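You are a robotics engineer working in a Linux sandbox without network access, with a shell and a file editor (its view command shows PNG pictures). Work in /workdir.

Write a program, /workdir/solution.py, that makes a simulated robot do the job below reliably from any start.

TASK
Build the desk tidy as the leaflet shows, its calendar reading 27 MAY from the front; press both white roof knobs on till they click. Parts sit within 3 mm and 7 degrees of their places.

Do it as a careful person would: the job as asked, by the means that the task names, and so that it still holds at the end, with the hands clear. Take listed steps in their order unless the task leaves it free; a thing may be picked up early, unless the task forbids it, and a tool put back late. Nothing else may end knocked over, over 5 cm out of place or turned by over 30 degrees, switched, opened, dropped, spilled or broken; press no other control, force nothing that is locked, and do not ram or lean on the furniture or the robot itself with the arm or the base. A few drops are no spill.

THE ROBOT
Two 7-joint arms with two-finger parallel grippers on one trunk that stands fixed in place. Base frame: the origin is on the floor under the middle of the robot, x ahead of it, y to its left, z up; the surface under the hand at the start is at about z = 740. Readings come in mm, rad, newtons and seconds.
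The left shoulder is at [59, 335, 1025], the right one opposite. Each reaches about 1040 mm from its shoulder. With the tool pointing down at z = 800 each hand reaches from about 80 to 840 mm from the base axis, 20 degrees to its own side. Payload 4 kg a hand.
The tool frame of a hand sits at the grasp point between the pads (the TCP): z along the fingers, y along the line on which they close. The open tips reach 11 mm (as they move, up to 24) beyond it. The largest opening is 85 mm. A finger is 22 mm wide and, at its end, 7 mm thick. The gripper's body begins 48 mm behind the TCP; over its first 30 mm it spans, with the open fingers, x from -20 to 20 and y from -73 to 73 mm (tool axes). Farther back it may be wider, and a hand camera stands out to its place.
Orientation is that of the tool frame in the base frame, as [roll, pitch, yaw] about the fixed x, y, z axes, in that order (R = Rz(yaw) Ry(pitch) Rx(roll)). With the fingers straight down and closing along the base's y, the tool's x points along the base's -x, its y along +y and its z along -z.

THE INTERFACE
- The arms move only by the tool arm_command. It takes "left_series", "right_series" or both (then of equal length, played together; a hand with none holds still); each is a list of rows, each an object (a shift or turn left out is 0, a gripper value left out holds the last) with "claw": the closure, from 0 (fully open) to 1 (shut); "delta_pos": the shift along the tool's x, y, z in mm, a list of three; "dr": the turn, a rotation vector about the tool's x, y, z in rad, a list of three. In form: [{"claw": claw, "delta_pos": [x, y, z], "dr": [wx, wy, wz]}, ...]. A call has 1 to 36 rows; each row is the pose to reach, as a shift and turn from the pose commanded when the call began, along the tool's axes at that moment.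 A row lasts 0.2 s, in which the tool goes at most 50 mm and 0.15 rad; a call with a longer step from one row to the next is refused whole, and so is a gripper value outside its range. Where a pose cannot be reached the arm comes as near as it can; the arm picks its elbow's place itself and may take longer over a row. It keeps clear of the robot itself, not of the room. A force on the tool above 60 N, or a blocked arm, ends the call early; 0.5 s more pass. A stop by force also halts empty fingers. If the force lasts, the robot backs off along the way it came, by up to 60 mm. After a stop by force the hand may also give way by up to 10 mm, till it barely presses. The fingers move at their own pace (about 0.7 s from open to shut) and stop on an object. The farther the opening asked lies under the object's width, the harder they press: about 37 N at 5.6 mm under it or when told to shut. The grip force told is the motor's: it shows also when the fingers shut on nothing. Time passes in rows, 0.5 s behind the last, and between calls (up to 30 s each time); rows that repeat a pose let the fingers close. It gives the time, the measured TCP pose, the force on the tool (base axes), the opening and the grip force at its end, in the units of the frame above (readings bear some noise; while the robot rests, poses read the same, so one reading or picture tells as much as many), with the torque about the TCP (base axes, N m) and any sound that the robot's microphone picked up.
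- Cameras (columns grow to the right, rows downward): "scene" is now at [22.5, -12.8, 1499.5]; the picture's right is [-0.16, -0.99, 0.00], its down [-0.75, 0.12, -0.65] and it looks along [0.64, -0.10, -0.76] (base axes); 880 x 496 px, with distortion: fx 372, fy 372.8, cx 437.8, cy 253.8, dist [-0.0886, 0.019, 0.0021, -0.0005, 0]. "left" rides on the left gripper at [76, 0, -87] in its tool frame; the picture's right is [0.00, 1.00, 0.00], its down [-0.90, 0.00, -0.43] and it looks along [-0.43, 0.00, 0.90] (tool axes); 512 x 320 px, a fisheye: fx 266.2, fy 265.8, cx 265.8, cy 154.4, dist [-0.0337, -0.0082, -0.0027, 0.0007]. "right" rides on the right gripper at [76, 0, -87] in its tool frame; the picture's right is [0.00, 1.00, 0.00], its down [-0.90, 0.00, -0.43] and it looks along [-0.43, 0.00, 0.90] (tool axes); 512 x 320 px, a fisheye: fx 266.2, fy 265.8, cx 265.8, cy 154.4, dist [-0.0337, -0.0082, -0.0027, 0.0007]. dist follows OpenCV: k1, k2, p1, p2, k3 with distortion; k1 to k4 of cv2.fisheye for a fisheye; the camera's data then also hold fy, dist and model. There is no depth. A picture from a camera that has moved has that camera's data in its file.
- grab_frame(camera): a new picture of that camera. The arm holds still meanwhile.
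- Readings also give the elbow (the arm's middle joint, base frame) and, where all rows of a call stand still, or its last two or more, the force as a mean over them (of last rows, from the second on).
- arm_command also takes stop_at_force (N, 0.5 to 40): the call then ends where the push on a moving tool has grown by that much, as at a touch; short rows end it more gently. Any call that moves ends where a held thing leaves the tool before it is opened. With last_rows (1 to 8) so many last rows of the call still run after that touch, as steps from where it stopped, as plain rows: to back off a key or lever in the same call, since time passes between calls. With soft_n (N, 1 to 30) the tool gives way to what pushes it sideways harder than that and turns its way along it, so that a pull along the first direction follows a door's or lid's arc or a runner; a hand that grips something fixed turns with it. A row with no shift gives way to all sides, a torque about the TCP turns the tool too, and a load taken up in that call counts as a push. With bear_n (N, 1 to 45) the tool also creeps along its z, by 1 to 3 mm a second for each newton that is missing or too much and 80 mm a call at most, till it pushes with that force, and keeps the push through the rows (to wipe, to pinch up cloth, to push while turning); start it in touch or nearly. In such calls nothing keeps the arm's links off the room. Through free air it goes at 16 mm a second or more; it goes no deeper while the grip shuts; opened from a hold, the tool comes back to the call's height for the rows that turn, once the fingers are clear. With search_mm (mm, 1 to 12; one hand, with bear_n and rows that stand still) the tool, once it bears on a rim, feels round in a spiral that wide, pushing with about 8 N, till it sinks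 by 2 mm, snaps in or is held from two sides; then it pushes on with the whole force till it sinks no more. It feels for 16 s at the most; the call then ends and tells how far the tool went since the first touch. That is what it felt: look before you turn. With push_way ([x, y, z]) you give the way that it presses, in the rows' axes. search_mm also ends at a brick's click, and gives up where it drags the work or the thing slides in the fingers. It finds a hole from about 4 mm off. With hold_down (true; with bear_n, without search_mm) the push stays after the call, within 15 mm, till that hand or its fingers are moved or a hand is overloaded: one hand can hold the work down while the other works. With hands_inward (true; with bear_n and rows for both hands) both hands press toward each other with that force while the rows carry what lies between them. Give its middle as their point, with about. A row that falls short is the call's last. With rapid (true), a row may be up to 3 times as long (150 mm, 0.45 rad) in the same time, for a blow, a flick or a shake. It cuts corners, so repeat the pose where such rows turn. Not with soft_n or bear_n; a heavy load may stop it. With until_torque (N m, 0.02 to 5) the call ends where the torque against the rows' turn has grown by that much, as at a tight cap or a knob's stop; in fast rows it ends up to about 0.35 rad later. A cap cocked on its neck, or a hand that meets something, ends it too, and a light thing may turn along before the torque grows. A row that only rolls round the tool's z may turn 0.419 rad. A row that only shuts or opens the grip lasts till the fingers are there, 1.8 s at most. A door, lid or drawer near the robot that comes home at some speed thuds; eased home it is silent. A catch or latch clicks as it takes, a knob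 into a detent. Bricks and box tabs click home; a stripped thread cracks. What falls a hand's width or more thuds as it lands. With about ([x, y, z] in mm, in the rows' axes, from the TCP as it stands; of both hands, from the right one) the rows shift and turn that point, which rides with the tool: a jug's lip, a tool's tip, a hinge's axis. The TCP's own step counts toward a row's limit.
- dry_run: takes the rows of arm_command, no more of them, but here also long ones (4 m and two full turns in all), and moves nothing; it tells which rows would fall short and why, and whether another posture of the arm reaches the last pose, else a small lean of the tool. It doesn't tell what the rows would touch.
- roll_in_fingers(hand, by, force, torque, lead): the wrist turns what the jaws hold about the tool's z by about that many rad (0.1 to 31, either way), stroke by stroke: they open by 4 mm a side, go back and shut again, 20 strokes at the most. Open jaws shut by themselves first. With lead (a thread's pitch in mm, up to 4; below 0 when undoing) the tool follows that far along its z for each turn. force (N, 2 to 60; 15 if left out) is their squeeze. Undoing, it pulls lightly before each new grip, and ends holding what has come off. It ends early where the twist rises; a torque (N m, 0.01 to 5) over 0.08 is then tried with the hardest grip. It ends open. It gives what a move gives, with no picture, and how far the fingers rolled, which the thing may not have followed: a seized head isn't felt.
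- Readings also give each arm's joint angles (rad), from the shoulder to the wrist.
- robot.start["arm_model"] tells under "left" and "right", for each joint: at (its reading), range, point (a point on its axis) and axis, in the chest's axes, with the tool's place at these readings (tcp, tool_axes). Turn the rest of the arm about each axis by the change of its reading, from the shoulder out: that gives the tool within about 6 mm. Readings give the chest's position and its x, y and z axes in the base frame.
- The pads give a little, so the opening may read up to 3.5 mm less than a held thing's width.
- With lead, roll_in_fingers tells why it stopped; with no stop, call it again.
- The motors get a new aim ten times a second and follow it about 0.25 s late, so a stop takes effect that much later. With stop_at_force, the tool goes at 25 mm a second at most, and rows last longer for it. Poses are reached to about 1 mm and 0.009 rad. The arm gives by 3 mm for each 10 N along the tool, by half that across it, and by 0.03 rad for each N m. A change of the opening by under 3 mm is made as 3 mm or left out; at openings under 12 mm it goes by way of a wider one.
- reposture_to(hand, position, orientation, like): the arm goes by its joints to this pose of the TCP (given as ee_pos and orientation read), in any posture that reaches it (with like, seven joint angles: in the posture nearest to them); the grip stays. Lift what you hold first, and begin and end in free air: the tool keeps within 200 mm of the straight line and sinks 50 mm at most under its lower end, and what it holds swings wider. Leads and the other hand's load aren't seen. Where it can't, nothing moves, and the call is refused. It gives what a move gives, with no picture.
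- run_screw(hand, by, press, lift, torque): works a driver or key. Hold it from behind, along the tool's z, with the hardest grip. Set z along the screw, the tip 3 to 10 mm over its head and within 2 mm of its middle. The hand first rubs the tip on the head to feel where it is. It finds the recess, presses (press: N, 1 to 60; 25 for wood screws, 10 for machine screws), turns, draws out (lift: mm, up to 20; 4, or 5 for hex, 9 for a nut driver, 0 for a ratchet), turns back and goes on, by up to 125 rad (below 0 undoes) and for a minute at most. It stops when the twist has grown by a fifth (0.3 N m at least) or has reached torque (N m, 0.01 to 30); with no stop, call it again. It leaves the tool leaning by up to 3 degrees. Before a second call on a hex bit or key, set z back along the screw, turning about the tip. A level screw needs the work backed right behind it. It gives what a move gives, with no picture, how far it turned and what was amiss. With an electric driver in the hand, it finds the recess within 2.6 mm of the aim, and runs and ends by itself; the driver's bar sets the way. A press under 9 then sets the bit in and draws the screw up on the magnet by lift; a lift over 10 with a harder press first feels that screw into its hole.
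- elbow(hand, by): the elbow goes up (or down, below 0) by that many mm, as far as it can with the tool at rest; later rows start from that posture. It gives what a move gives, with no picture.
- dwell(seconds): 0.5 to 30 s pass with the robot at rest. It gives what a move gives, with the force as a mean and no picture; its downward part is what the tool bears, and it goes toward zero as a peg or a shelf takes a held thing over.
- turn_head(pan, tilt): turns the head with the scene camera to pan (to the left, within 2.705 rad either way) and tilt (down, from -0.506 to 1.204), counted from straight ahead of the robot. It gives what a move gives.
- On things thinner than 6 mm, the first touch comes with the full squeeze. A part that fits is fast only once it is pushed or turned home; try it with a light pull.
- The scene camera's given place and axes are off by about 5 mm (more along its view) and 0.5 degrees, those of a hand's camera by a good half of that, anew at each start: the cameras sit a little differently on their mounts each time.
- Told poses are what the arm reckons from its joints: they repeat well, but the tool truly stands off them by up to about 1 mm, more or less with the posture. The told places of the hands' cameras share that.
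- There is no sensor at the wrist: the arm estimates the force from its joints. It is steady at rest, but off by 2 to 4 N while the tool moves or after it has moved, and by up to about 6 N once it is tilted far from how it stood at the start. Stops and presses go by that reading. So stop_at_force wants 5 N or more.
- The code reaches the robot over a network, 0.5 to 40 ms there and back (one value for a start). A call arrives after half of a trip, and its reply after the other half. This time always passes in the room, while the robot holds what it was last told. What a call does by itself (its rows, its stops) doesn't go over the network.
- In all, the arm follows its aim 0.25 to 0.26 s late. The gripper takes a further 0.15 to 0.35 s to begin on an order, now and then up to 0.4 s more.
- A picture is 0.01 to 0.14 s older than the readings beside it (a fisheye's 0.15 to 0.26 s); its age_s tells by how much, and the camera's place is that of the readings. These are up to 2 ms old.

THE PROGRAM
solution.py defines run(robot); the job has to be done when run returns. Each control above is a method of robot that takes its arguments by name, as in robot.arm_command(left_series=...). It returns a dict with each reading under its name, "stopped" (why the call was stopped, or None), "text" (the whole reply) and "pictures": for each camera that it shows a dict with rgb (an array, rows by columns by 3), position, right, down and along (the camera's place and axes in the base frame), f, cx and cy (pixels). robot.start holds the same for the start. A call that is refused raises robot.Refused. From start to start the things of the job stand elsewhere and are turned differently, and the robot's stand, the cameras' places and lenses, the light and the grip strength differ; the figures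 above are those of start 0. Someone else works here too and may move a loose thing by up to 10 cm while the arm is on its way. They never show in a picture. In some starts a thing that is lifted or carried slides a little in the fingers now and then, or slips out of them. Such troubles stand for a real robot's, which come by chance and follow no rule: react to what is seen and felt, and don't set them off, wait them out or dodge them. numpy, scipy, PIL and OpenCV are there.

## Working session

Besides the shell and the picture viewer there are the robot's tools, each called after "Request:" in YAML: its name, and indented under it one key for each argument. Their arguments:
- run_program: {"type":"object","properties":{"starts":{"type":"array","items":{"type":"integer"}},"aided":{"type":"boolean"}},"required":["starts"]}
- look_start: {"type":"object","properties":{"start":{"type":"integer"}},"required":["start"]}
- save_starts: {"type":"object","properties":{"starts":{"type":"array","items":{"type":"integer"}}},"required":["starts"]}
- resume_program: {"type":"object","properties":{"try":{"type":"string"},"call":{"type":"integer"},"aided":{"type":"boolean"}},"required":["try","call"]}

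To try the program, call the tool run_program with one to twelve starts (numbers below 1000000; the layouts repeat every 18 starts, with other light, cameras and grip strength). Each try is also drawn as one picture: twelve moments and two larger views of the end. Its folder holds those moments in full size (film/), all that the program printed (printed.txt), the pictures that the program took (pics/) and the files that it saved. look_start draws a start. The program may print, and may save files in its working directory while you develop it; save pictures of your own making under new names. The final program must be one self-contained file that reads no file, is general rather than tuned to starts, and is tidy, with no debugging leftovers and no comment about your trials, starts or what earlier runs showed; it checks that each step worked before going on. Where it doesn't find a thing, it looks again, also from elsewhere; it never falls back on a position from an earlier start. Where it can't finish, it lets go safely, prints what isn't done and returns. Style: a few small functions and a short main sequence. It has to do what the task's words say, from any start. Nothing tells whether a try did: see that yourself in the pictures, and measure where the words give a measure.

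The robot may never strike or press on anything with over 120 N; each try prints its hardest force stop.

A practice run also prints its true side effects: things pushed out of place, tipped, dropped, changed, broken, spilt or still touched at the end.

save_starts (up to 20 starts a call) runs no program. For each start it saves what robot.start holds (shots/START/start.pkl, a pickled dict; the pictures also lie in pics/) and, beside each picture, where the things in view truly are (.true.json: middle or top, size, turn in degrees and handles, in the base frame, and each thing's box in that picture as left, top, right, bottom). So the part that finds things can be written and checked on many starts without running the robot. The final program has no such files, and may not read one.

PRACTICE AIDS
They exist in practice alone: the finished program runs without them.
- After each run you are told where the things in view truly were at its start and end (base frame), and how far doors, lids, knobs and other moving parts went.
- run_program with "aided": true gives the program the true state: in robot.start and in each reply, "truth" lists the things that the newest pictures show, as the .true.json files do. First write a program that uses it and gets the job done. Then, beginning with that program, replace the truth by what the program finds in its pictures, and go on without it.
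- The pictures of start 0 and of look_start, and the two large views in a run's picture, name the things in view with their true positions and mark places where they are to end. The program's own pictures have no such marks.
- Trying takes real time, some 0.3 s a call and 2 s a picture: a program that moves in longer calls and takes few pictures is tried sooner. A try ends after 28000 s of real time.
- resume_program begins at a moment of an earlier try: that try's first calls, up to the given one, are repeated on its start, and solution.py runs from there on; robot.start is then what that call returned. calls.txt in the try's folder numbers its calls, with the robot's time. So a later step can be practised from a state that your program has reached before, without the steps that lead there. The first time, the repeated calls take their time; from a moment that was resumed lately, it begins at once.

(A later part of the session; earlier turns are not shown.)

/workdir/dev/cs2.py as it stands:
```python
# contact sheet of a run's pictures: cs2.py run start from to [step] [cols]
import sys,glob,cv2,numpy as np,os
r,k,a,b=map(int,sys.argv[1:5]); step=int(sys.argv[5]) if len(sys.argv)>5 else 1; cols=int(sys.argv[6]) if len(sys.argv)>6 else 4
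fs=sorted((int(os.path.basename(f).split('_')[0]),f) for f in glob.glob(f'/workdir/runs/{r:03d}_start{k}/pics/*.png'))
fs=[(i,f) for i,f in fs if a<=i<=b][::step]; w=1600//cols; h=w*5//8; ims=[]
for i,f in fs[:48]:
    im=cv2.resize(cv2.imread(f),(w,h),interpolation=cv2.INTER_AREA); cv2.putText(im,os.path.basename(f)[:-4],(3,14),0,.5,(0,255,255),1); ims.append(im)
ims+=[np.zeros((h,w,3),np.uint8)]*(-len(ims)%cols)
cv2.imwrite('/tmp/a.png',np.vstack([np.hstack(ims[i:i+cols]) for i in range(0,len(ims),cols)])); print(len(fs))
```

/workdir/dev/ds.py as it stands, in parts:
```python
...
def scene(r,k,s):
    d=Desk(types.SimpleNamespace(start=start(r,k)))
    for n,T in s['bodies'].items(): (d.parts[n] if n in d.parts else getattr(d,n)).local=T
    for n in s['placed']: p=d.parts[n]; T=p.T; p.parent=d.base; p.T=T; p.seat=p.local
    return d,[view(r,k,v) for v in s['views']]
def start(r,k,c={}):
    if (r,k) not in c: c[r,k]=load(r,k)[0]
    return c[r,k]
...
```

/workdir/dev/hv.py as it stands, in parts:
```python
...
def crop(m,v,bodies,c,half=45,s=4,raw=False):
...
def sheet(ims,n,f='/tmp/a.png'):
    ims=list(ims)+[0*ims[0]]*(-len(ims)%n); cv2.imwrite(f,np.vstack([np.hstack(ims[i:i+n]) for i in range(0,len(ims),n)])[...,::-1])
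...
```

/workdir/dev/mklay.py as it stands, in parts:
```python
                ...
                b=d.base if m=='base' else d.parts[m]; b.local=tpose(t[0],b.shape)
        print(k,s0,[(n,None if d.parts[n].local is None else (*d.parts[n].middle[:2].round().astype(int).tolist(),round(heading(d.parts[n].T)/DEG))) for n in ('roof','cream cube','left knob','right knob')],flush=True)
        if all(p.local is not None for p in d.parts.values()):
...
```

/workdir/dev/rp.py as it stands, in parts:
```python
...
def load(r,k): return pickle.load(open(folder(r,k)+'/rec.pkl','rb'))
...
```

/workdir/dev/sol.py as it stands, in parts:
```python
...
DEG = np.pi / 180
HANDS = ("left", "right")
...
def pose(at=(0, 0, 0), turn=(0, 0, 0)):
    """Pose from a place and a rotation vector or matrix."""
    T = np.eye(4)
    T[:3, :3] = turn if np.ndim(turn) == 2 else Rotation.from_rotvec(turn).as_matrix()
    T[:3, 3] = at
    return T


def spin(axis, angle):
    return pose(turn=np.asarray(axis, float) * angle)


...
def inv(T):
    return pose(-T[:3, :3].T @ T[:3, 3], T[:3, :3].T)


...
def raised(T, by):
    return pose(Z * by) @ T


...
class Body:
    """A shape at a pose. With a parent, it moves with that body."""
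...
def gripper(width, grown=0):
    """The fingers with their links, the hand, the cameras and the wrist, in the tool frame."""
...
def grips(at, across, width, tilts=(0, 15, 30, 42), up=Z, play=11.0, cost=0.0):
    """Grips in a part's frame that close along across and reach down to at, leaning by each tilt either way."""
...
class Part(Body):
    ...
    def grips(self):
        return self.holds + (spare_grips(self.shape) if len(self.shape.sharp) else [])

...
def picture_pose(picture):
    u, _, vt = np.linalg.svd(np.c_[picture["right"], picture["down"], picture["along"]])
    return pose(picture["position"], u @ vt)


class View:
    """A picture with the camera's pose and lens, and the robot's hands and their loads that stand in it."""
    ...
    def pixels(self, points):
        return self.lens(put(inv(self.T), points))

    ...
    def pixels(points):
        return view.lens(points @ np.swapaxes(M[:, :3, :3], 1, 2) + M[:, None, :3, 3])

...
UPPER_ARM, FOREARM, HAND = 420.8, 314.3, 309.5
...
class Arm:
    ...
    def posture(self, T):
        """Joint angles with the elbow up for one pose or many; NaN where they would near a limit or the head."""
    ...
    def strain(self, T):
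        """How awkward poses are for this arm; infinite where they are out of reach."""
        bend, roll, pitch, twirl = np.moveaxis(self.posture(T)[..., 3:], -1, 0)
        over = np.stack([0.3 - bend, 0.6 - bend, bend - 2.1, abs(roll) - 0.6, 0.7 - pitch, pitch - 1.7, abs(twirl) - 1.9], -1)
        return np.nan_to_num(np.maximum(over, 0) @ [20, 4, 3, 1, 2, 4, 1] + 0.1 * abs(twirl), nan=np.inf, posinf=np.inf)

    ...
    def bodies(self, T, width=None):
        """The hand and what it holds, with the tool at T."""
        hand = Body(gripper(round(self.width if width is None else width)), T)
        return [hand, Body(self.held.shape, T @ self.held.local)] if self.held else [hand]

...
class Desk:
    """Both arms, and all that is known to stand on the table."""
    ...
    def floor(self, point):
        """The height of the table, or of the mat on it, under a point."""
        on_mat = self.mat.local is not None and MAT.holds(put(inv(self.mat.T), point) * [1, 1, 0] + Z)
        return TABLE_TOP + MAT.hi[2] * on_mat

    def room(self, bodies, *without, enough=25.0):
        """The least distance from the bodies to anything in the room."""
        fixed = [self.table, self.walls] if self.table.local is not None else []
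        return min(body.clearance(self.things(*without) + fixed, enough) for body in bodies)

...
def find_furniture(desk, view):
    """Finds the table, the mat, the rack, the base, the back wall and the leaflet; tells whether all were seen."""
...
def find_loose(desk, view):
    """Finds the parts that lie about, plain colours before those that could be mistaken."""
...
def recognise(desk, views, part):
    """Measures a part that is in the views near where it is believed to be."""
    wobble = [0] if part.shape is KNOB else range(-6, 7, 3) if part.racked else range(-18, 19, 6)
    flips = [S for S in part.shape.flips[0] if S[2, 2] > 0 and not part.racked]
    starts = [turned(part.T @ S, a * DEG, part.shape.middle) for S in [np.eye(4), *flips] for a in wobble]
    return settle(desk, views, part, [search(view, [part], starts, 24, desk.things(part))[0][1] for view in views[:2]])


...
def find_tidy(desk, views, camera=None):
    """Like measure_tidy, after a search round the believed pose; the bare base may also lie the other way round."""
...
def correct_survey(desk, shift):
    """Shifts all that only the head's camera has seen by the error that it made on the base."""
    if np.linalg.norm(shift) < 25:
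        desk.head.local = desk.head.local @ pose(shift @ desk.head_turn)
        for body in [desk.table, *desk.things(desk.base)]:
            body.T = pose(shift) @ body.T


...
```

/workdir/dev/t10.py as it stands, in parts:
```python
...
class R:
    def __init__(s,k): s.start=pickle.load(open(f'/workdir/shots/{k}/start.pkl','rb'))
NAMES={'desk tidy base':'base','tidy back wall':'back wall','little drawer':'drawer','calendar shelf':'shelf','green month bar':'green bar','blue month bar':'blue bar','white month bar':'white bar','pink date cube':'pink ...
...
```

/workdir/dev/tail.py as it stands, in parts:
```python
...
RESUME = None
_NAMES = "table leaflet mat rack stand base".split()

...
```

View /tmp/a.png

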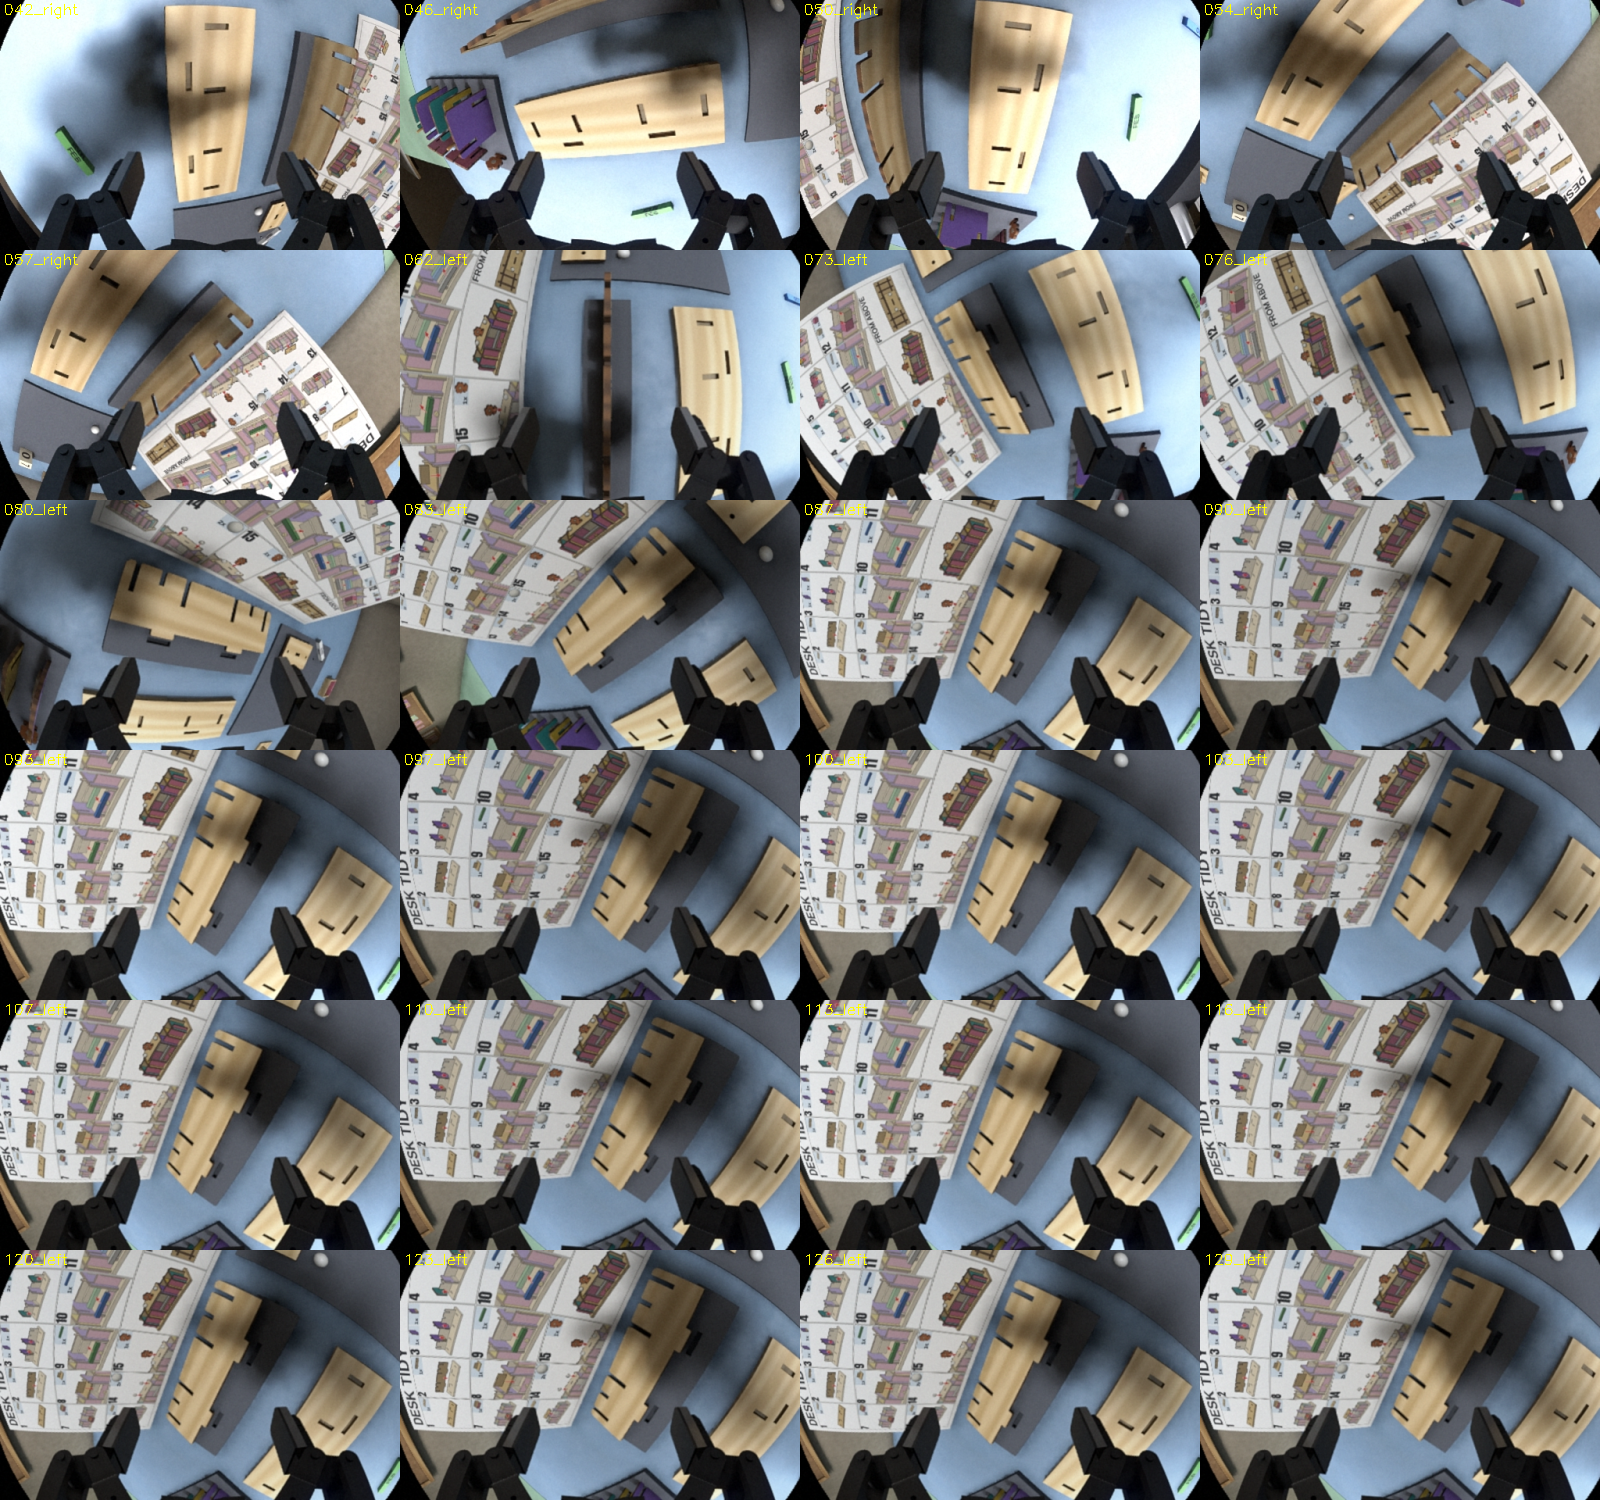

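```bash
cd /workdir/dev; rm -f /tmp/a.png; ls ../runs/020_start54/pics | grep scene.png | sort -n | tr '\n' ' '; ls ../runs/020_start54/pics | grep png | sort -n | tail -1; ls ../runs/020_start54/film; python3 - <<'E'
import cv2,glob,os,numpy as np
def sc(k):
    fs=sorted((int(os.path.basename(f).split('_')[0]),f) for f in glob.glob(f'/workdir/runs/020_start{k}/pics/*scene.png'))
    print([i for i,f in fs]); return [cv2.resize(cv2.imread(f)[130:440,120:720],None,fx=1.35,fy=1.35) for i,f in (fs[1],fs[-1])]
cv2.imwrite('/tmp/a.png',np.vstack([np.hstack(sc(k)) for k in (54,66,64)]))
E
```

```text
000_scene.png 006_scene.png 990_scene.png 1386_left.png
00_0s.png
01_74s.png
02_147s.png
03_235s.png
04_370s.png
05_567s.png
06_868s.png
07_1070s.png
08_1318s.png
09_1547s.png
10_2014s.png
11_2495s.png
[0, 6, 990]
[0, 6, 980]
[0, 6, 1070]
```

View /tmp/a.png

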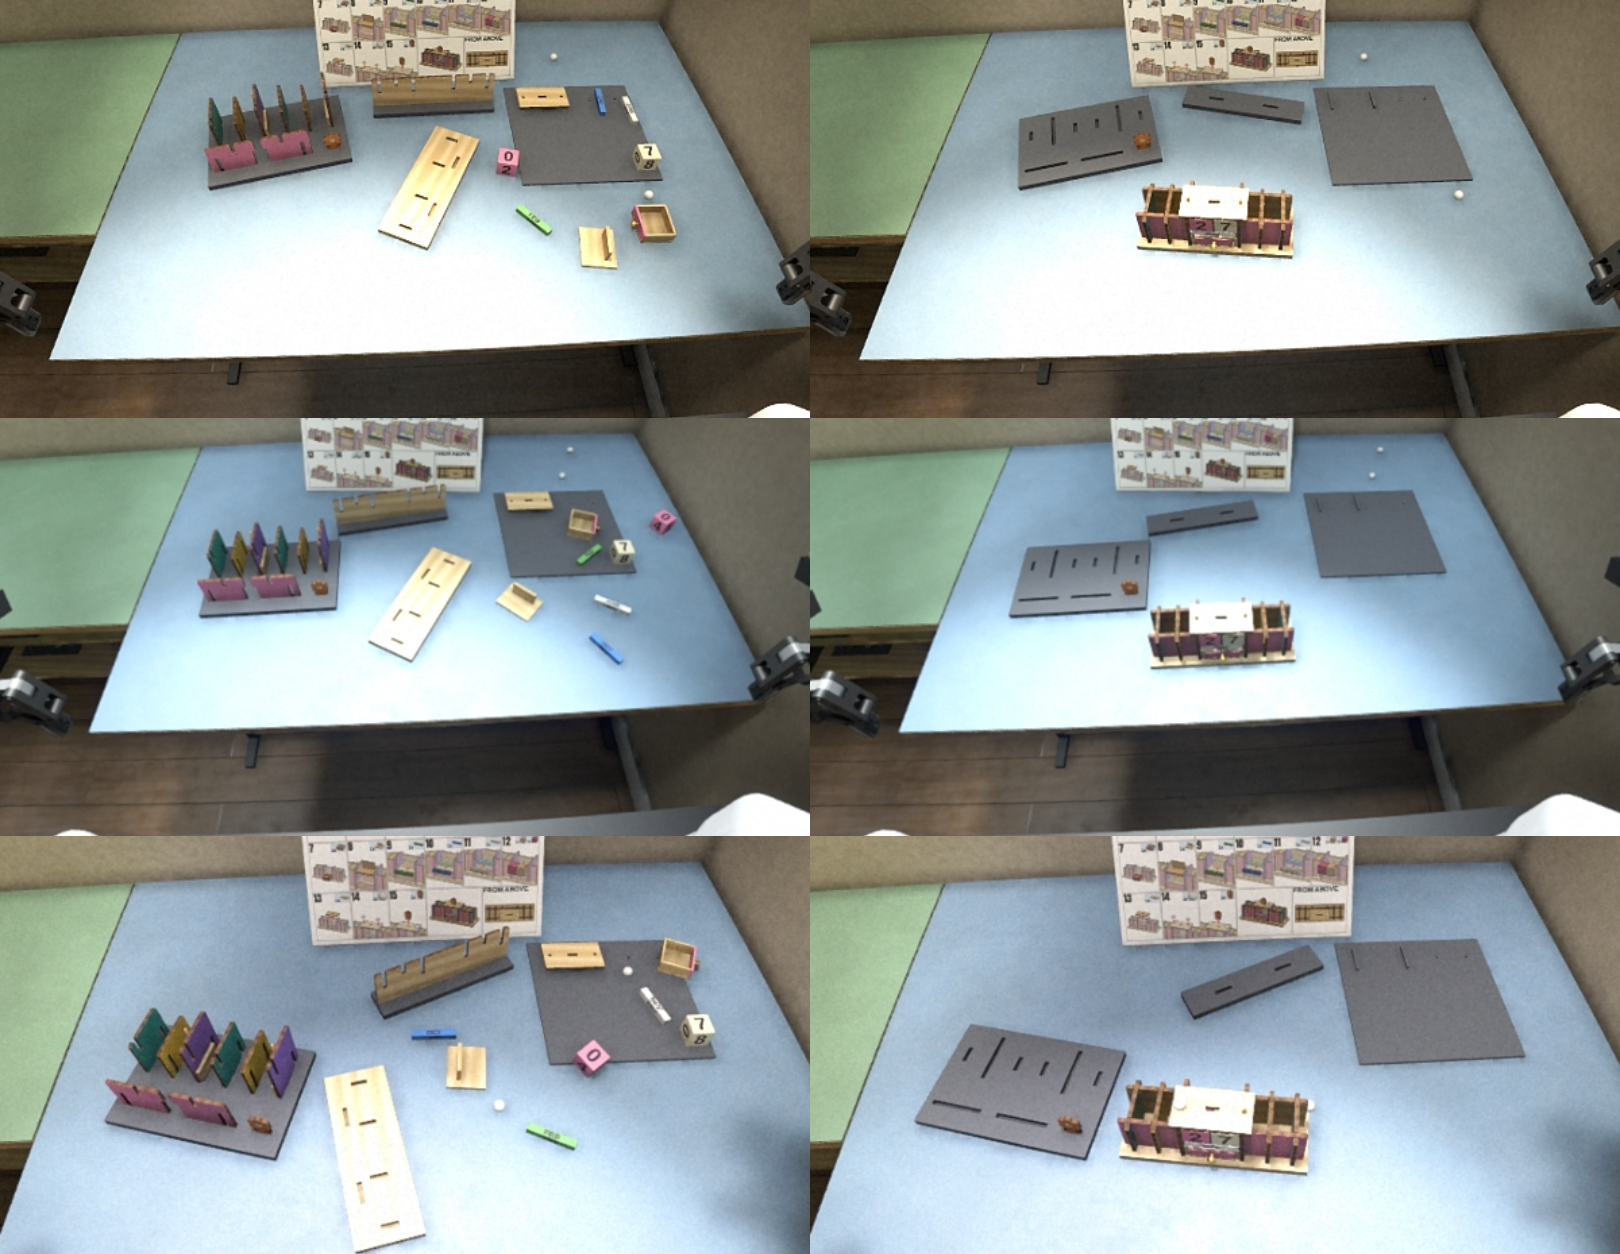

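```bash
cd /workdir/dev; rm -f /tmp/a.png; python3 cs2.py 20 54 958 1040 1 5
```

```text
24
```

View /tmp/a.png

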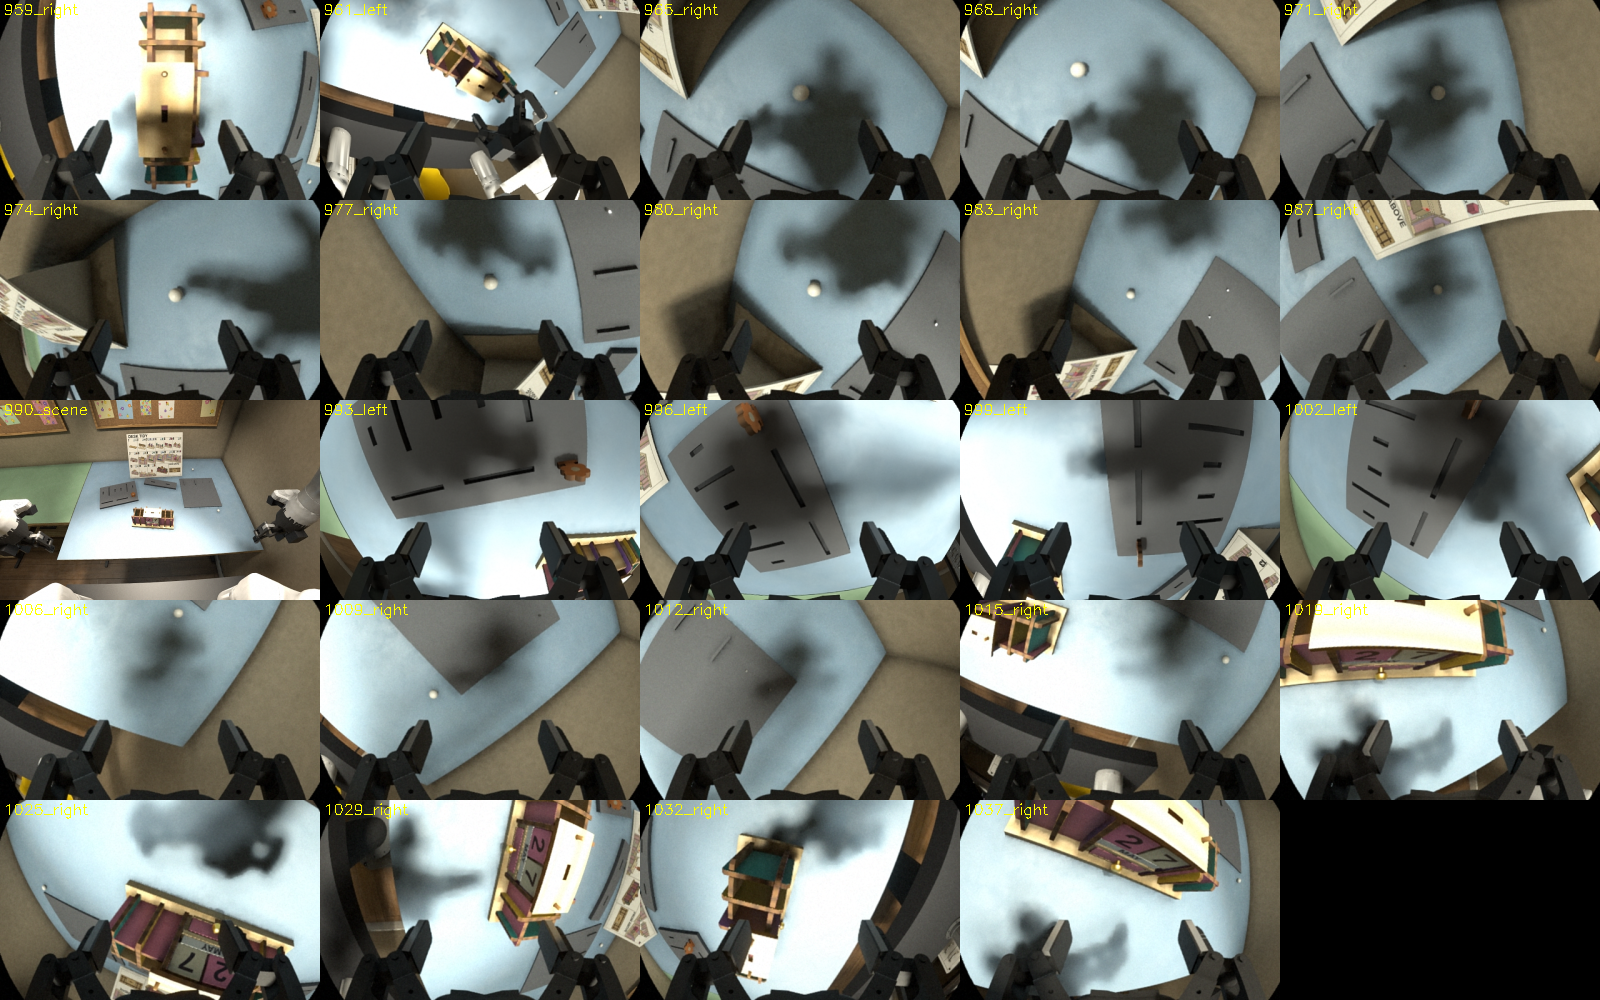

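Request:
save_starts:
  starts: [40,41,43,44,45,47,52,54,56,64,66,67]

```text
shots/40: start.pkl, pics/000_scene.true.json, pics/000_right.true.json, pics/000_left.true.json
shots/41: start.pkl, pics/000_scene.true.json, pics/000_right.true.json, pics/000_left.true.json
shots/43: start.pkl, pics/000_scene.true.json, pics/000_right.true.json, pics/000_left.true.json
shots/44: start.pkl, pics/000_scene.true.json, pics/000_right.true.json, pics/000_left.true.json
shots/45: start.pkl, pics/000_scene.true.json, pics/000_right.true.json, pics/000_left.true.json
shots/47: start.pkl, pics/000_scene.true.json, pics/000_right.true.json, pics/000_left.true.json
shots/52: start.pkl, pics/000_scene.true.json, pics/000_right.true.json, pics/000_left.true.json
shots/54: start.pkl, pics/000_scene.true.json, pics/000_right.true.json, pics/000_left.true.json
shots/56: start.pkl, pics/000_scene.true.json, pics/000_right.true.json, pics/000_left.true.json
shots/64: start.pkl, pics/000_scene.true.json, pics/000_right.true.json, pics/000_left.true.json
shots/66: start.pkl, pics/000_scene.true.json, pics/000_right.true.json, pics/000_left.true.json
shots/67: start.pkl, pics/000_scene.true.json, pics/000_right.true.json, pics/000_left.true.json
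```

```bash
cd /workdir/dev; cat sv.py; cat hv.py | head -40; cat kv.py
```

```text
# survey test set: (name, start dict, picture, truth, parked?)
from t10 import *
import json, rp
def cases(which):
    for k in which:
        if isinstance(k,tuple):
            s,rec=rp.load(*k); rep=[c[2] for c in rec[:8] if c[0]=='grab_frame'][0]
            yield '%d/%d'%k,s,rp.dec(rep)['pictures']['scene'],rep['truth'],True
        else:
            s=R(k).start
            yield str(k),s,s['pictures']['scene'],json.load(open(f'/workdir/shots/{k}/pics/000_scene.true.json'))['things'],False
def view_of(s,p,parked):
    r=type('r',(),{'start':s}); d=Desk(r)
    hands=[a.bodies(a.rest)[0] for a in d.arms] if parked else [b for a in d.arms for b in a.limbs(a.q)[1:]]
    return d,View(p,picture_pose(p),d.head,hands)
ALL=[(15,k) for k in range(18,28)]+list(range(100,140))
def tr(T,n): return sorted([t for t in T if t['name']==n],key=lambda t:-t['centre'][1])
if __name__=='__main__':
  ks=ALL[int(sys.argv[2])::int(sys.argv[3])]
  for name,s,p,T,parked in cases(ks):
    d,v=view_of(s,p,parked)
    if sys.argv[1]=='col':
        b=Body(BASE,tpose(tr(T,'desk tidy base')[0],BASE)); pts,_=v.face_points(b,[b]); uv=v.pixels(pts)[None]
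        c=v.sample(uv)[0]; o=np.argsort(c.sum(1))
        print(name,np.percentile(v.rgb,99.8,axis=(0,1)).round(),'base',c[o[len(o)//2]].round(),c[o[-len(o)//10]].round(),'grey',d.head.grey.round(2),'like %.2f'%v.sample(uv,v.likeness('wood')).mean())
        continue
    ok=find_furniture(d,v); out=[]
    if ok: find_loose(d,v)
    e=np.linalg.norm((d.parts['left end wall'].middle-tr(T,'end wall')[0]['centre'])[:2]) if d.rack.local is not None else 999
    if e>14: out.append('RACK %.0f'%e)
    for n,m in NAMES.items():
        b=d.base if m=='base' else d.parts[m]; t=tr(T,n)
        if t:
            vis=v.sees(put(pose(t[0]['centre']),np.r_[AXES,-AXES]*15)).mean()
            e=999 if b.local is None else np.linalg.norm(b.middle[:2]-t[0]['centre'][:2])
            if e>16: out.append('%s %.0f%s'%(m.upper() if m in('base','back wall') else m,e,'' if vis>.9 else '(hid)'))
    print(name,ok,*out,sep=' | ',flush=True)
# hv.py run start part upto: overlays of held measurements (own solution)
from rp import *
import tv
def crop(m,v,bodies,c,half=45,s=4,raw=False):
    u=v.pixels(c[None])[0]; x0,y0=int(u[0]-half),int(u[1]-half)
    im=np.clip(v.rgb,0,255).astype(np.uint8); im=cv2.copyMakeBorder(im,200,200,200,200,0)[y0+200:y0+200+2*half,x0+200:x0+200+2*half]
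    if im.shape[:2]!=(2*half,2*half): return np.zeros((2*half*s,2*half*s,3),np.uint8)
    g=min(3,200/max(np.percentile(im,97),1)); im=np.clip(im*max(g,1),0,255).astype(np.uint8)
    im=cv2.resize(im,None,fx=s,fy=s,interpolation=cv2.INTER_CUBIC)
    for b in [] if raw else bodies:
        e=v.edge_points(b,bodies)
        if len(e):
            for p in v.pixels(m.put(b.T,e[:,:3])): cv2.circle(im,(int((p[0]-x0+.5)*s),int((p[1]-y0+.5)*s)),1,(255,0,0) if b is bodies[0] else (0,255,0),-1)
    return im
def sheet(ims,n,f='/tmp/a.png'):
    ims=list(ims)+[0*ims[0]]*(-len(ims)%n); cv2.imwrite(f,np.vstack([np.hstack(ims[i:i+n]) for i in range(0,len(ims),n)])[...,::-1])
def helds(r,k,name,upto,own=True):
    m,R,d=at(r,k,name,upto,own); mh=m.measure_held; out=[]
    def hook(desk,arm,views):
        mh(desk,arm,views); p=arm.held
        for v in views:
            w=copy.copy(v); w.loads=()
            out.append(crop(m,w,[m.Body(p.shape,v.hands[desk.arms.index(arm)].T@p.local),*[m.Body(b.shape,b.T) for b in desk.tidy()]],p.middle))
    import copy
    m.measure_held=hook; go(m,d,name); return out
if __name__=='__main__':
    sheet(helds(int(sys.argv[1]),int(sys.argv[2]),sys.argv[3],int(sys.argv[4])),4)
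from hv import *
import copy
def settles(r,k,name,upto,own=True,raw=False,half=22,s=6,last=3):
    m,R,d=at(r,k,name,upto,own); out=[]; rf=m.refine; st=m.settle; got=[]
    def hook2(*a):
        got.append(rf(*a)); return got[-1]
    def hook(desk,views,part,guesses):
        got.clear(); ok=st(desk,views,part,guesses); T=part.T if ok else max(got,key=lambda g:g.edges*(g.hue+.6)).T
        for v in views[-last:]: out.append(crop(m,v,[m.Body(part.shape,T)],m.put(T,part.shape.middle),half,s,raw))
        return ok
    m.refine=hook2; m.settle=hook; go(m,d,name); return out
if __name__=='__main__':
    ims=settles(15,22,'left knob',258,last=4)
    s,rec=load(15,23)
    for i in (338,341,344,347,379,384,389,394):
        if rec[i][0]=='grab_frame':
            im=pic(15,23,i)['rgb'][153-22:153+22,263-22:263+22]; g=200/np.percentile(im,99)
            ims.append(cv2.resize(np.clip(im*g,0,255).astype(np.uint8),None,fx=6,fy=6,interpolation=cv2.INTER_CUBIC))
    sheet(ims,5)
```

```bash
cd /workdir/dev; cat > pv.py <<'E'
# desks and views rebuilt from a run's saved pictures
import sys,glob,json,os,pickle,types,cv2,numpy as np,copy
import sol
from sol import *
np.set_printoptions(precision=2,suppress=True,linewidth=200)
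def files(r,k): return sorted((int(os.path.basename(f).split('_')[0]),os.path.basename(f)[:-4].split('_')[1],f) for f in glob.glob(f'/workdir/runs/{r:03d}_start{k}/pics/*.png'))
def picture(f): return dict(json.load(open(f[:-4]+'.json')),rgb=cv2.imread(f)[...,::-1].copy())
def start_of(r,k):
    f=f'/workdir/shots/{k}/start.pkl'
    return pickle.load(open(f,'rb')) if os.path.exists(f) else pickle.load(open(f'/workdir/runs/{r:03d}_start{k}/rec.pkl','rb'))[0]
def view(d,cam,f):
    p=picture(f); T=picture_pose(p)
    if cam=='scene': return View(p,T,d.head,[a.bodies(a.rest)[0] for a in d.arms])
    a=d.arms[HANDS.index(cam)]; return View(p,T,a.camera,[Body(gripper(85,1),T@inv(a.mount))])
def desk_of(r,k):
    d=Desk(types.SimpleNamespace(start=start_of(r,k))); F=[f for f in files(r,k) if f[0]]
    v=view(d,*F[0][1:]); d.head_turn=v.told[:3,:3]; assert find_furniture(d,v); find_loose(d,v); rough=d.base.middle
    for a in d.arms: assert find_tidy(d,[view(d,*f[1:]) for f in F if f[1]==a.name][:5],a.camera)
    correct_survey(d,(d.base.middle-rough)*[1,1,0]); return d
NAMES6="table leaflet mat rack stand base".split()
def state(d): return dict(bodies={n:getattr(d,n).local for n in NAMES6},parts={n:(None if p.local is None else p.T,p.seat,p.home,None) for n,p in d.parts.items()},cams=[(c.local,c.grey,c.bright) for c in [d.head,*(a.camera for a in d.arms)]])
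def restored(r,k,s):
    d=Desk(types.SimpleNamespace(start=start_of(r,k)))
    for n,T in s['bodies'].items(): getattr(d,n).local=T
    for n,(T,seat,home,_) in s['parts'].items():
        p=d.parts[n]; p.seat,p.home,p.parent=seat,home,None if seat is None else d.base
        if T is not None: p.T=T
    for c,x in zip([d.head,*(a.camera for a in d.arms)],s['cams']): c.local,c.grey,c.bright=x
    return d
END={40:(577,12,-91),41:(482,-1,-90),43:(396,58,-98),44:(460,15,-98),45:(553,13,-90),47:(425,17,-88),54:(486,13,-96),56:(629,-30,-89),64:(382,14,-98),66:(477,4,-90)}
if __name__=='__main__':
    os.makedirs('/tmp/kd',exist_ok=True)
    for k in map(int,sys.argv[1:]):
        d=desk_of(20,k); x,y,a=END[k]; d.base.T=pose([x,y,753],Z*a*DEG)
        for p in list(d.parts.values())[:17]: p.parent,p.seat,p.local=d.base,p.place,p.place
        print(k,[None if d.parts[n].local is None else d.parts[n].T[:3,3].round() for n in('left knob','right knob')],[(a.camera.grey.round(2),round(a.camera.bright,2)) for a in d.arms],flush=True)
        pickle.dump(state(d),open(f'/tmp/kd/20_{k}.pkl','wb'))
E
python3 pv.py 40 41 43 44 45 & python3 pv.py 47 54 56 64 66; wait
```

```text
40 [array([ 511., -403.,  747.]), array([ 804., -110.,  747.])] [(array([ 0.03, -0.02]), np.float32(5.07)), (array([-0.02,  0.03]), np.float32(5.11))]
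47 [array([ 597., -190.,  753.]), array([ 518., -130.,  747.])] [(array([ 0.01, -0.02]), np.float32(5.06)), (array([ 0.02, -0.01]), np.float32(5.13))]
41 [array([ 706., -428.,  753.]), array([ 540., -396.,  753.])] [(array([ 0.03, -0.01]), np.float32(5.13)), (array([-0.02, -0.02]), np.float32(4.76))]
54 [array([ 930., -337.,  747.]), array([ 534., -434.,  747.])] [(array([ 0.03, -0.07]), np.float32(5.17)), (array([ 0.15, -0.11]), np.float32(5.4))]
43 [array([ 533., -367.,  753.]), array([ 789., -360.,  747.])] [(array([-0.02,  0.01]), np.float32(5.17)), (array([ 0.04, -0.04]), np.float32(5.07))]
56 [array([ 703., -539.,  747.]), array([ 869., -403.,  747.])] [(array([ 0.02, -0.01]), np.float32(5.35)), (array([-0.02,  0.02]), np.float32(4.9))]
44 [array([814., -73., 747.]), array([ 874., -316.,  747.])] [(array([ 0.03, -0.07]), np.float32(5.19)), (array([-0.  , -0.04]), np.float32(5.2))]
64 [array([ 671., -385.,  753.]), array([ 671., -385.,  753.])] [(array([0.04, 0.  ]), np.float32(5.02)), (array([-0.01,  0.02]), np.float32(5.18))]
45 [array([ 445., -268.,  747.]), array([ 333., -175.,  747.])] [(array([ 0.03, -0.03]), np.float32(5.21)), (array([ 0.04, -0.03]), np.float32(5.12))]
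66 [array([1045., -433.,  747.]), array([ 939., -386.,  747.])] [(array([-0.05,  0.01]), np.float32(4.91)), (array([-0.07,  0.04]), np.float32(5.19))]
```

```bash
cd /workdir/dev; cat > kd.py <<'E'
# knob view sets: groups of consecutive pictures aimed at a knob on the table
from pv import *
from hv import crop,sheet
KN={40:[(511,-403),(804,-110)],47:[(597,-190),(518,-130)],41:[(706,-428),(540,-396)],54:[(930,-337),(534,-434)],43:[(533,-367),(789,-360)],56:[(703,-539),(869,-403)],44:[(814,-73),(874,-316)],64:[(671,-385),(423,-124)],45:[(445,-268),(333,-175)],66:[(1045,-433),(939,-386)]}
def desk(k): return restored(20,k,pickle.load(open(f'/tmp/kd/20_{k}.pkl','rb')))
def aimed_at(d,k,at,after=800,tol=16):
    out=[]; F=files(20,k); keep=False
    for i,cam,f in F:
        if i<after or cam=='scene': continue
        j=json.load(open(f[:-4]+'.json')); e=at-np.array(j['position']); al=np.array(j['along']); off=np.linalg.norm(e-al*(e@al))
        if np.linalg.norm(e)<330 and (off<tol or keep and off<62): out.append((i,cam,f)); keep=off<tol
        else: keep=False
    return out
if __name__=='__main__':
    ims=[]
    for k in KN:
        d=desk(k)
        for xy in KN[k]:
            at=np.r_[xy,d.floor(np.r_[xy,0])+7.3]; fs=aimed_at(d,k,at); print(k,xy,[f[0] for f in fs][:20])
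            for i,cam,f in fs[:8 if k in(54,66,64) else 2]:
                v=view(d,cam,f); im=crop(sol,v,[],at,32,2,True); cv2.putText(im,f'{k} {i}',(2,12),0,.4,(255,255,0),1); ims.append(im)
    sheet(ims,12)
E
rm -f /tmp/a.png; python3 kd.py
```

```text
40 (511, -403) [913, 916]
40 (804, -110) [945, 948]
47 (597, -190) [978, 982, 985]
47 (518, -130) [1017, 1020, 1023]
41 (706, -428) [925, 928, 931]
41 (540, -396) [956, 960, 963]
54 (930, -337) [965, 968, 971, 974, 983, 987, 1270, 1273, 1276, 1279]
54 (534, -434) []
43 (533, -367) [871, 874, 877]
43 (789, -360) [902, 905, 908]
56 (703, -539) [847, 850, 853]
56 (869, -403) [879, 882]
44 (814, -73) [864, 867, 870]
44 (874, -316) [897, 900]
64 (671, -385) [877, 880, 883, 958, 961, 1002, 1030]
64 (423, -124) [1304, 1309, 1314, 1319, 1324]
45 (445, -268) [913, 916, 919]
45 (333, -175) [947, 950, 953]
66 (1045, -433) [894, 897, 900, 903, 906, 909, 912, 915, 918, 921, 924, 927, 930, 933, 936, 939, 942, 945, 949, 952]
66 (939, -386) []
```

View /tmp/a.png

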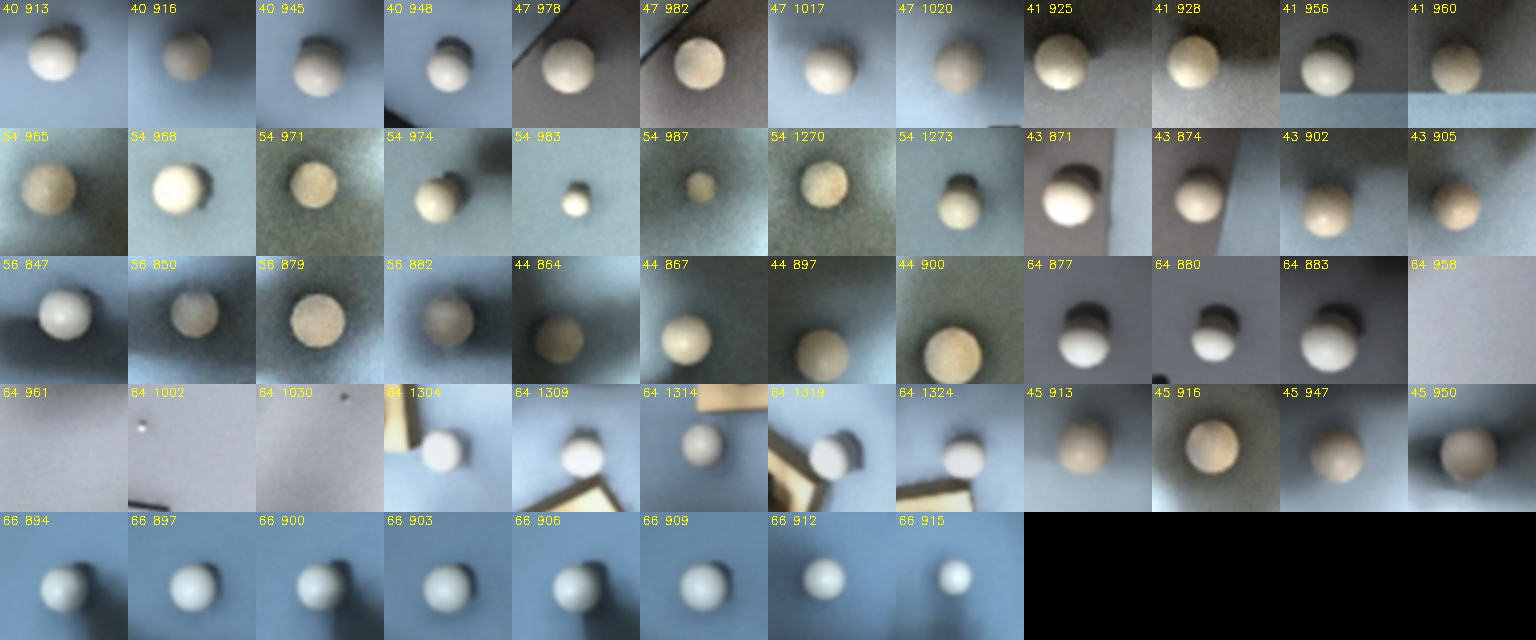

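```bash
cd /workdir/dev; cat > t21.py <<'E'
from kd import *
for k in sorted(int(os.path.basename(p)) for p in glob.glob('/workdir/shots/*')):
    if k%18==12: print(k,pickle.load(open(f'/workdir/shots/{k}/start.pkl','rb'))['chest position'])
print(np.array([pickle.load(open(p+'/start.pkl','rb'))['chest position'] for p in glob.glob('/workdir/shots/*')]).std(0))
d=desk(66); p=d.parts['left knob']; fs=aimed_at(d,66,p.T[:3,3])
vs=[view(d,*f[1:]) for f in fs[:12]]
sol.NOTE=print
for i in range(0,12,2): print(recognise(d,vs[i:i+2],p))
a=d.arms[1]; print(a.shoulder,p.T[:3,3], d.walls.T[:3,3])
for t in (50,53,54,55,56,57,58,60,62):
  best=[]
  for h in (0,):
    for g in grips(-5.8*Z,Y,16.7,(t,)):
        T=p.T@spin(Z,h*DEG)@g.T
        w=T[:3,3]-HAND*T[:3,2]
        best.append((round(np.linalg.norm(w-a.shoulder),1),-T[2,0],a.strain(T),a.strain(raised(T,70)),a.posture(T),d.room([Body(gripper(33),T)],p)))
  best.sort(key=lambda b:b[:2]); print(t,*best[0])
E
python3 t21.py
```

```text
12 [0.1, -0.0, 1024.8]
66 [-0.2, -0.1, 1024.6]
102 [-0.2, -0.1, 1024.8]
120 [0.3, -0.0, 1024.9]
138 [0.0, -0.1, 1024.7]
[0.11 0.08 0.11]
settle left knob 0.675 0.55 0.7764930149370973 [1043.61 -430.16  743.83] [-0. -0.  1.]
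True
settle left knob 0.5874999999999999 0.575 0.8187303609318204 [1043.75 -430.23  744.28] [-0. -0.  1.]
True
settle left knob 0.5125 0.425 0.8024763647052977 [1041.93 -431.64  747.29] [0. 0. 1.]
False
settle left knob 0.6125 0.525 0.8583158713120681 [1044.39 -432.47  742.39] [-0. -0.  1.]
True
settle left knob 0.5625 0.525 0.8158334493637085 [1043.54 -430.46  744.43] [-0. -0.  1.]
True
settle left knob 0.44999999999999996 0.325 0.8421467840671539 [1042.38 -429.97  747.3 ] [ 0. -0.  1.]
False
[  59.8 -330.1 1024.6] [1043.54 -430.46  744.43] [725.87 -38.84 740.  ]
50 749.1 -0.7660444430341464 inf inf [nan nan nan nan nan nan nan] -0.723422409246691
53 740.1 -0.7986355099678684 inf inf [nan nan nan nan nan nan nan] -0.7642949902295442
54 737.4 -0.8090169942973745 inf inf [nan nan nan nan nan nan nan] -0.7782904934461676
55 734.7 -0.8191520442132942 inf 3.084860047622726 [nan nan nan nan nan nan nan] -0.792464592795227
56 732.2 -0.8290375724812423 4.718291153605376 1.7542530315809313 [-0.16  1.62  0.    0.18  0.49  0.42 -0.58] -0.8068129707086307
57 729.8 -0.8386705678735454 3.3065824814936384 1.6536182312396583 [-0.17  1.6   0.    0.24  0.57  0.37 -0.66] -0.8213312565313124
58 727.6 -0.84804809608649 2.307674278604211 1.5735806592597945 [-0.17  1.58  0.    0.29  0.65  0.33 -0.75] -0.8360150278529908
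60 723.4 -0.8660254037184512 2.1811995964870086 1.6209594136080294 [-0.17  1.57  0.    0.36  0.87  0.27 -0.97] -0.8658610866709608
62 719.7 -0.8829475927969684 inf 1.7601663796610547 [nan nan nan nan nan nan nan] -0.8963147843376689
```

```bash
cd /workdir/dev; cat > t22.py <<'E'
from kd import *
ims=[]
for k,j,ns in ((40,0,(0,1)),(47,0,(0,)),(41,1,(0,)),(54,0,(0,1,5)),(56,1,(1,)),(44,0,(0,)),(64,0,(0,)),(64,1,(0,3)),(66,0,(0,3))):
    d=desk(k); xy=KN[k][j]; at=np.r_[xy,d.floor(np.r_[xy,0])+7.3]; fs=aimed_at(d,k,at)
    for n in ns:
        v=view(d,*fs[n][1:]); u=v.pixels(at[None])[0].astype(int); col=[crop(sol,v,[],at,28,2,True)]
        L=v.logs; s=np.s_[u[1]-28:u[1]+28,u[0]-28:u[0]+28]
        for kk in (0,0.15,0.3,0.5):
            I=L[...,0]-L[...,2]+kk*L[...,0]; I=I-ndimage.median_filter(I[::4,::4],15).repeat(4,0).repeat(4,1)
            col.append(cv2.resize(np.dstack([np.clip(90+I[s]*300,0,255).astype(np.uint8)]*3),None,fx=2,fy=2))
        ims.append(np.vstack(col))
sheet(ims,len(ims))
E
rm -f /tmp/a.png; python3 t22.py
```

```text
(no output)
```

View /tmp/a.png

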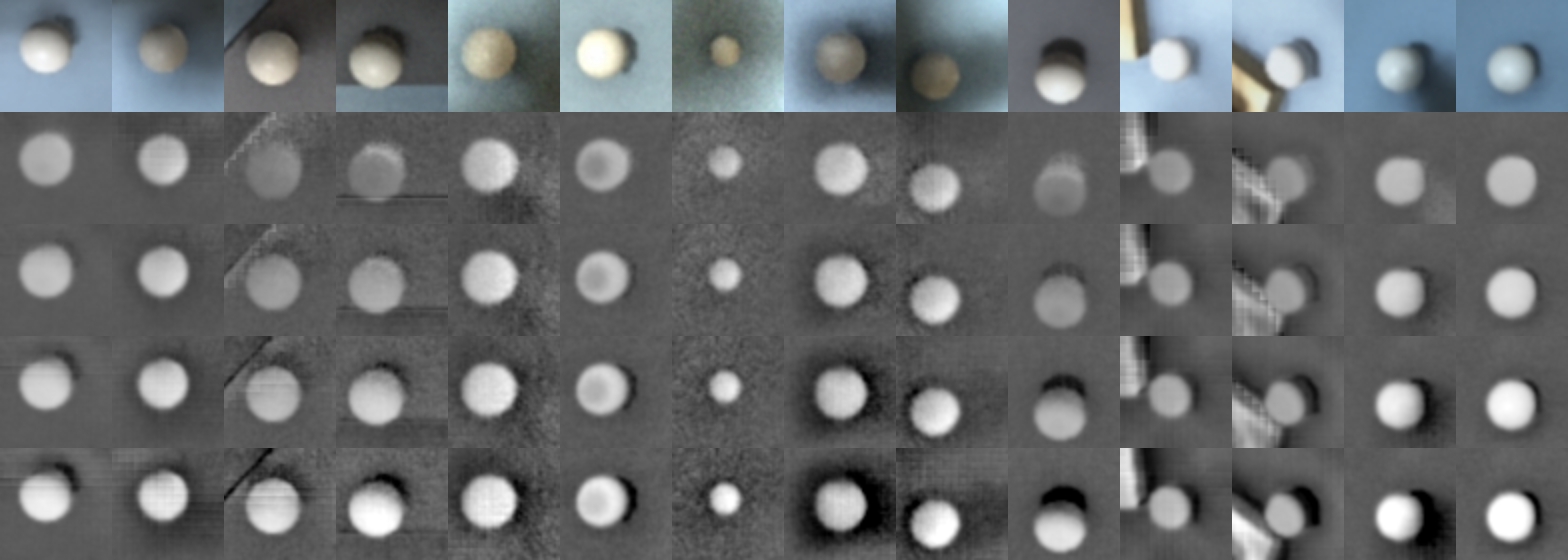

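Request:
save_starts:
  starts: [200,201,202,203,204,205,206,207,208,209,210,211,212,213,214,215,216,217,218,219]

```text
shots/200: start.pkl, pics/000_scene.true.json, pics/000_right.true.json, pics/000_left.true.json
shots/201: start.pkl, pics/000_scene.true.json, pics/000_right.true.json, pics/000_left.true.json
shots/202: start.pkl, pics/000_scene.true.json, pics/000_right.true.json, pics/000_left.true.json
shots/203: start.pkl, pics/000_scene.true.json, pics/000_right.true.json, pics/000_left.true.json
shots/204: start.pkl, pics/000_scene.true.json, pics/000_right.true.json, pics/000_left.true.json
shots/205: start.pkl, pics/000_scene.true.json, pics/000_right.true.json, pics/000_left.true.json
shots/206: start.pkl, pics/000_scene.true.json, pics/000_right.true.json, pics/000_left.true.json
shots/207: start.pkl, pics/000_scene.true.json, pics/000_right.true.json, pics/000_left.true.json
shots/208: start.pkl, pics/000_scene.true.json, pics/000_right.true.json, pics/000_left.true.json
shots/209: start.pkl, pics/000_scene.true.json, pics/000_right.true.json, pics/000_left.true.json
shots/210: start.pkl, pics/000_scene.true.json, pics/000_right.true.json, pics/000_left.true.json
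shots/211: start.pkl, pics/000_scene.true.json, pics/000_right.true.json, pics/000_left.true.json
shots/212: start.pkl, pics/000_scene.true.json, pics/000_right.true.json, pics/000_left.true.json
shots/213: start.pkl, pics/000_scene.true.json, pics/000_right.true.json, pics/000_left.true.json
shots/214: start.pkl, pics/000_scene.true.json, pics/000_right.true.json, pics/000_left.true.json
shots/215: start.pkl, pics/000_scene.true.json, pics/000_right.true.json, pics/000_left.true.json
shots/216: start.pkl, pics/000_scene.true.json, pics/000_right.true.json, pics/000_left.true.json
shots/217: start.pkl, pics/000_scene.true.json, pics/000_right.true.json, pics/000_left.true.json
shots/218: start.pkl, pics/000_scene.true.json, pics/000_right.true.json, pics/000_left.true.json
shots/219: start.pkl, pics/000_scene.true.json, pics/000_right.true.json, pics/000_left.true.json
```

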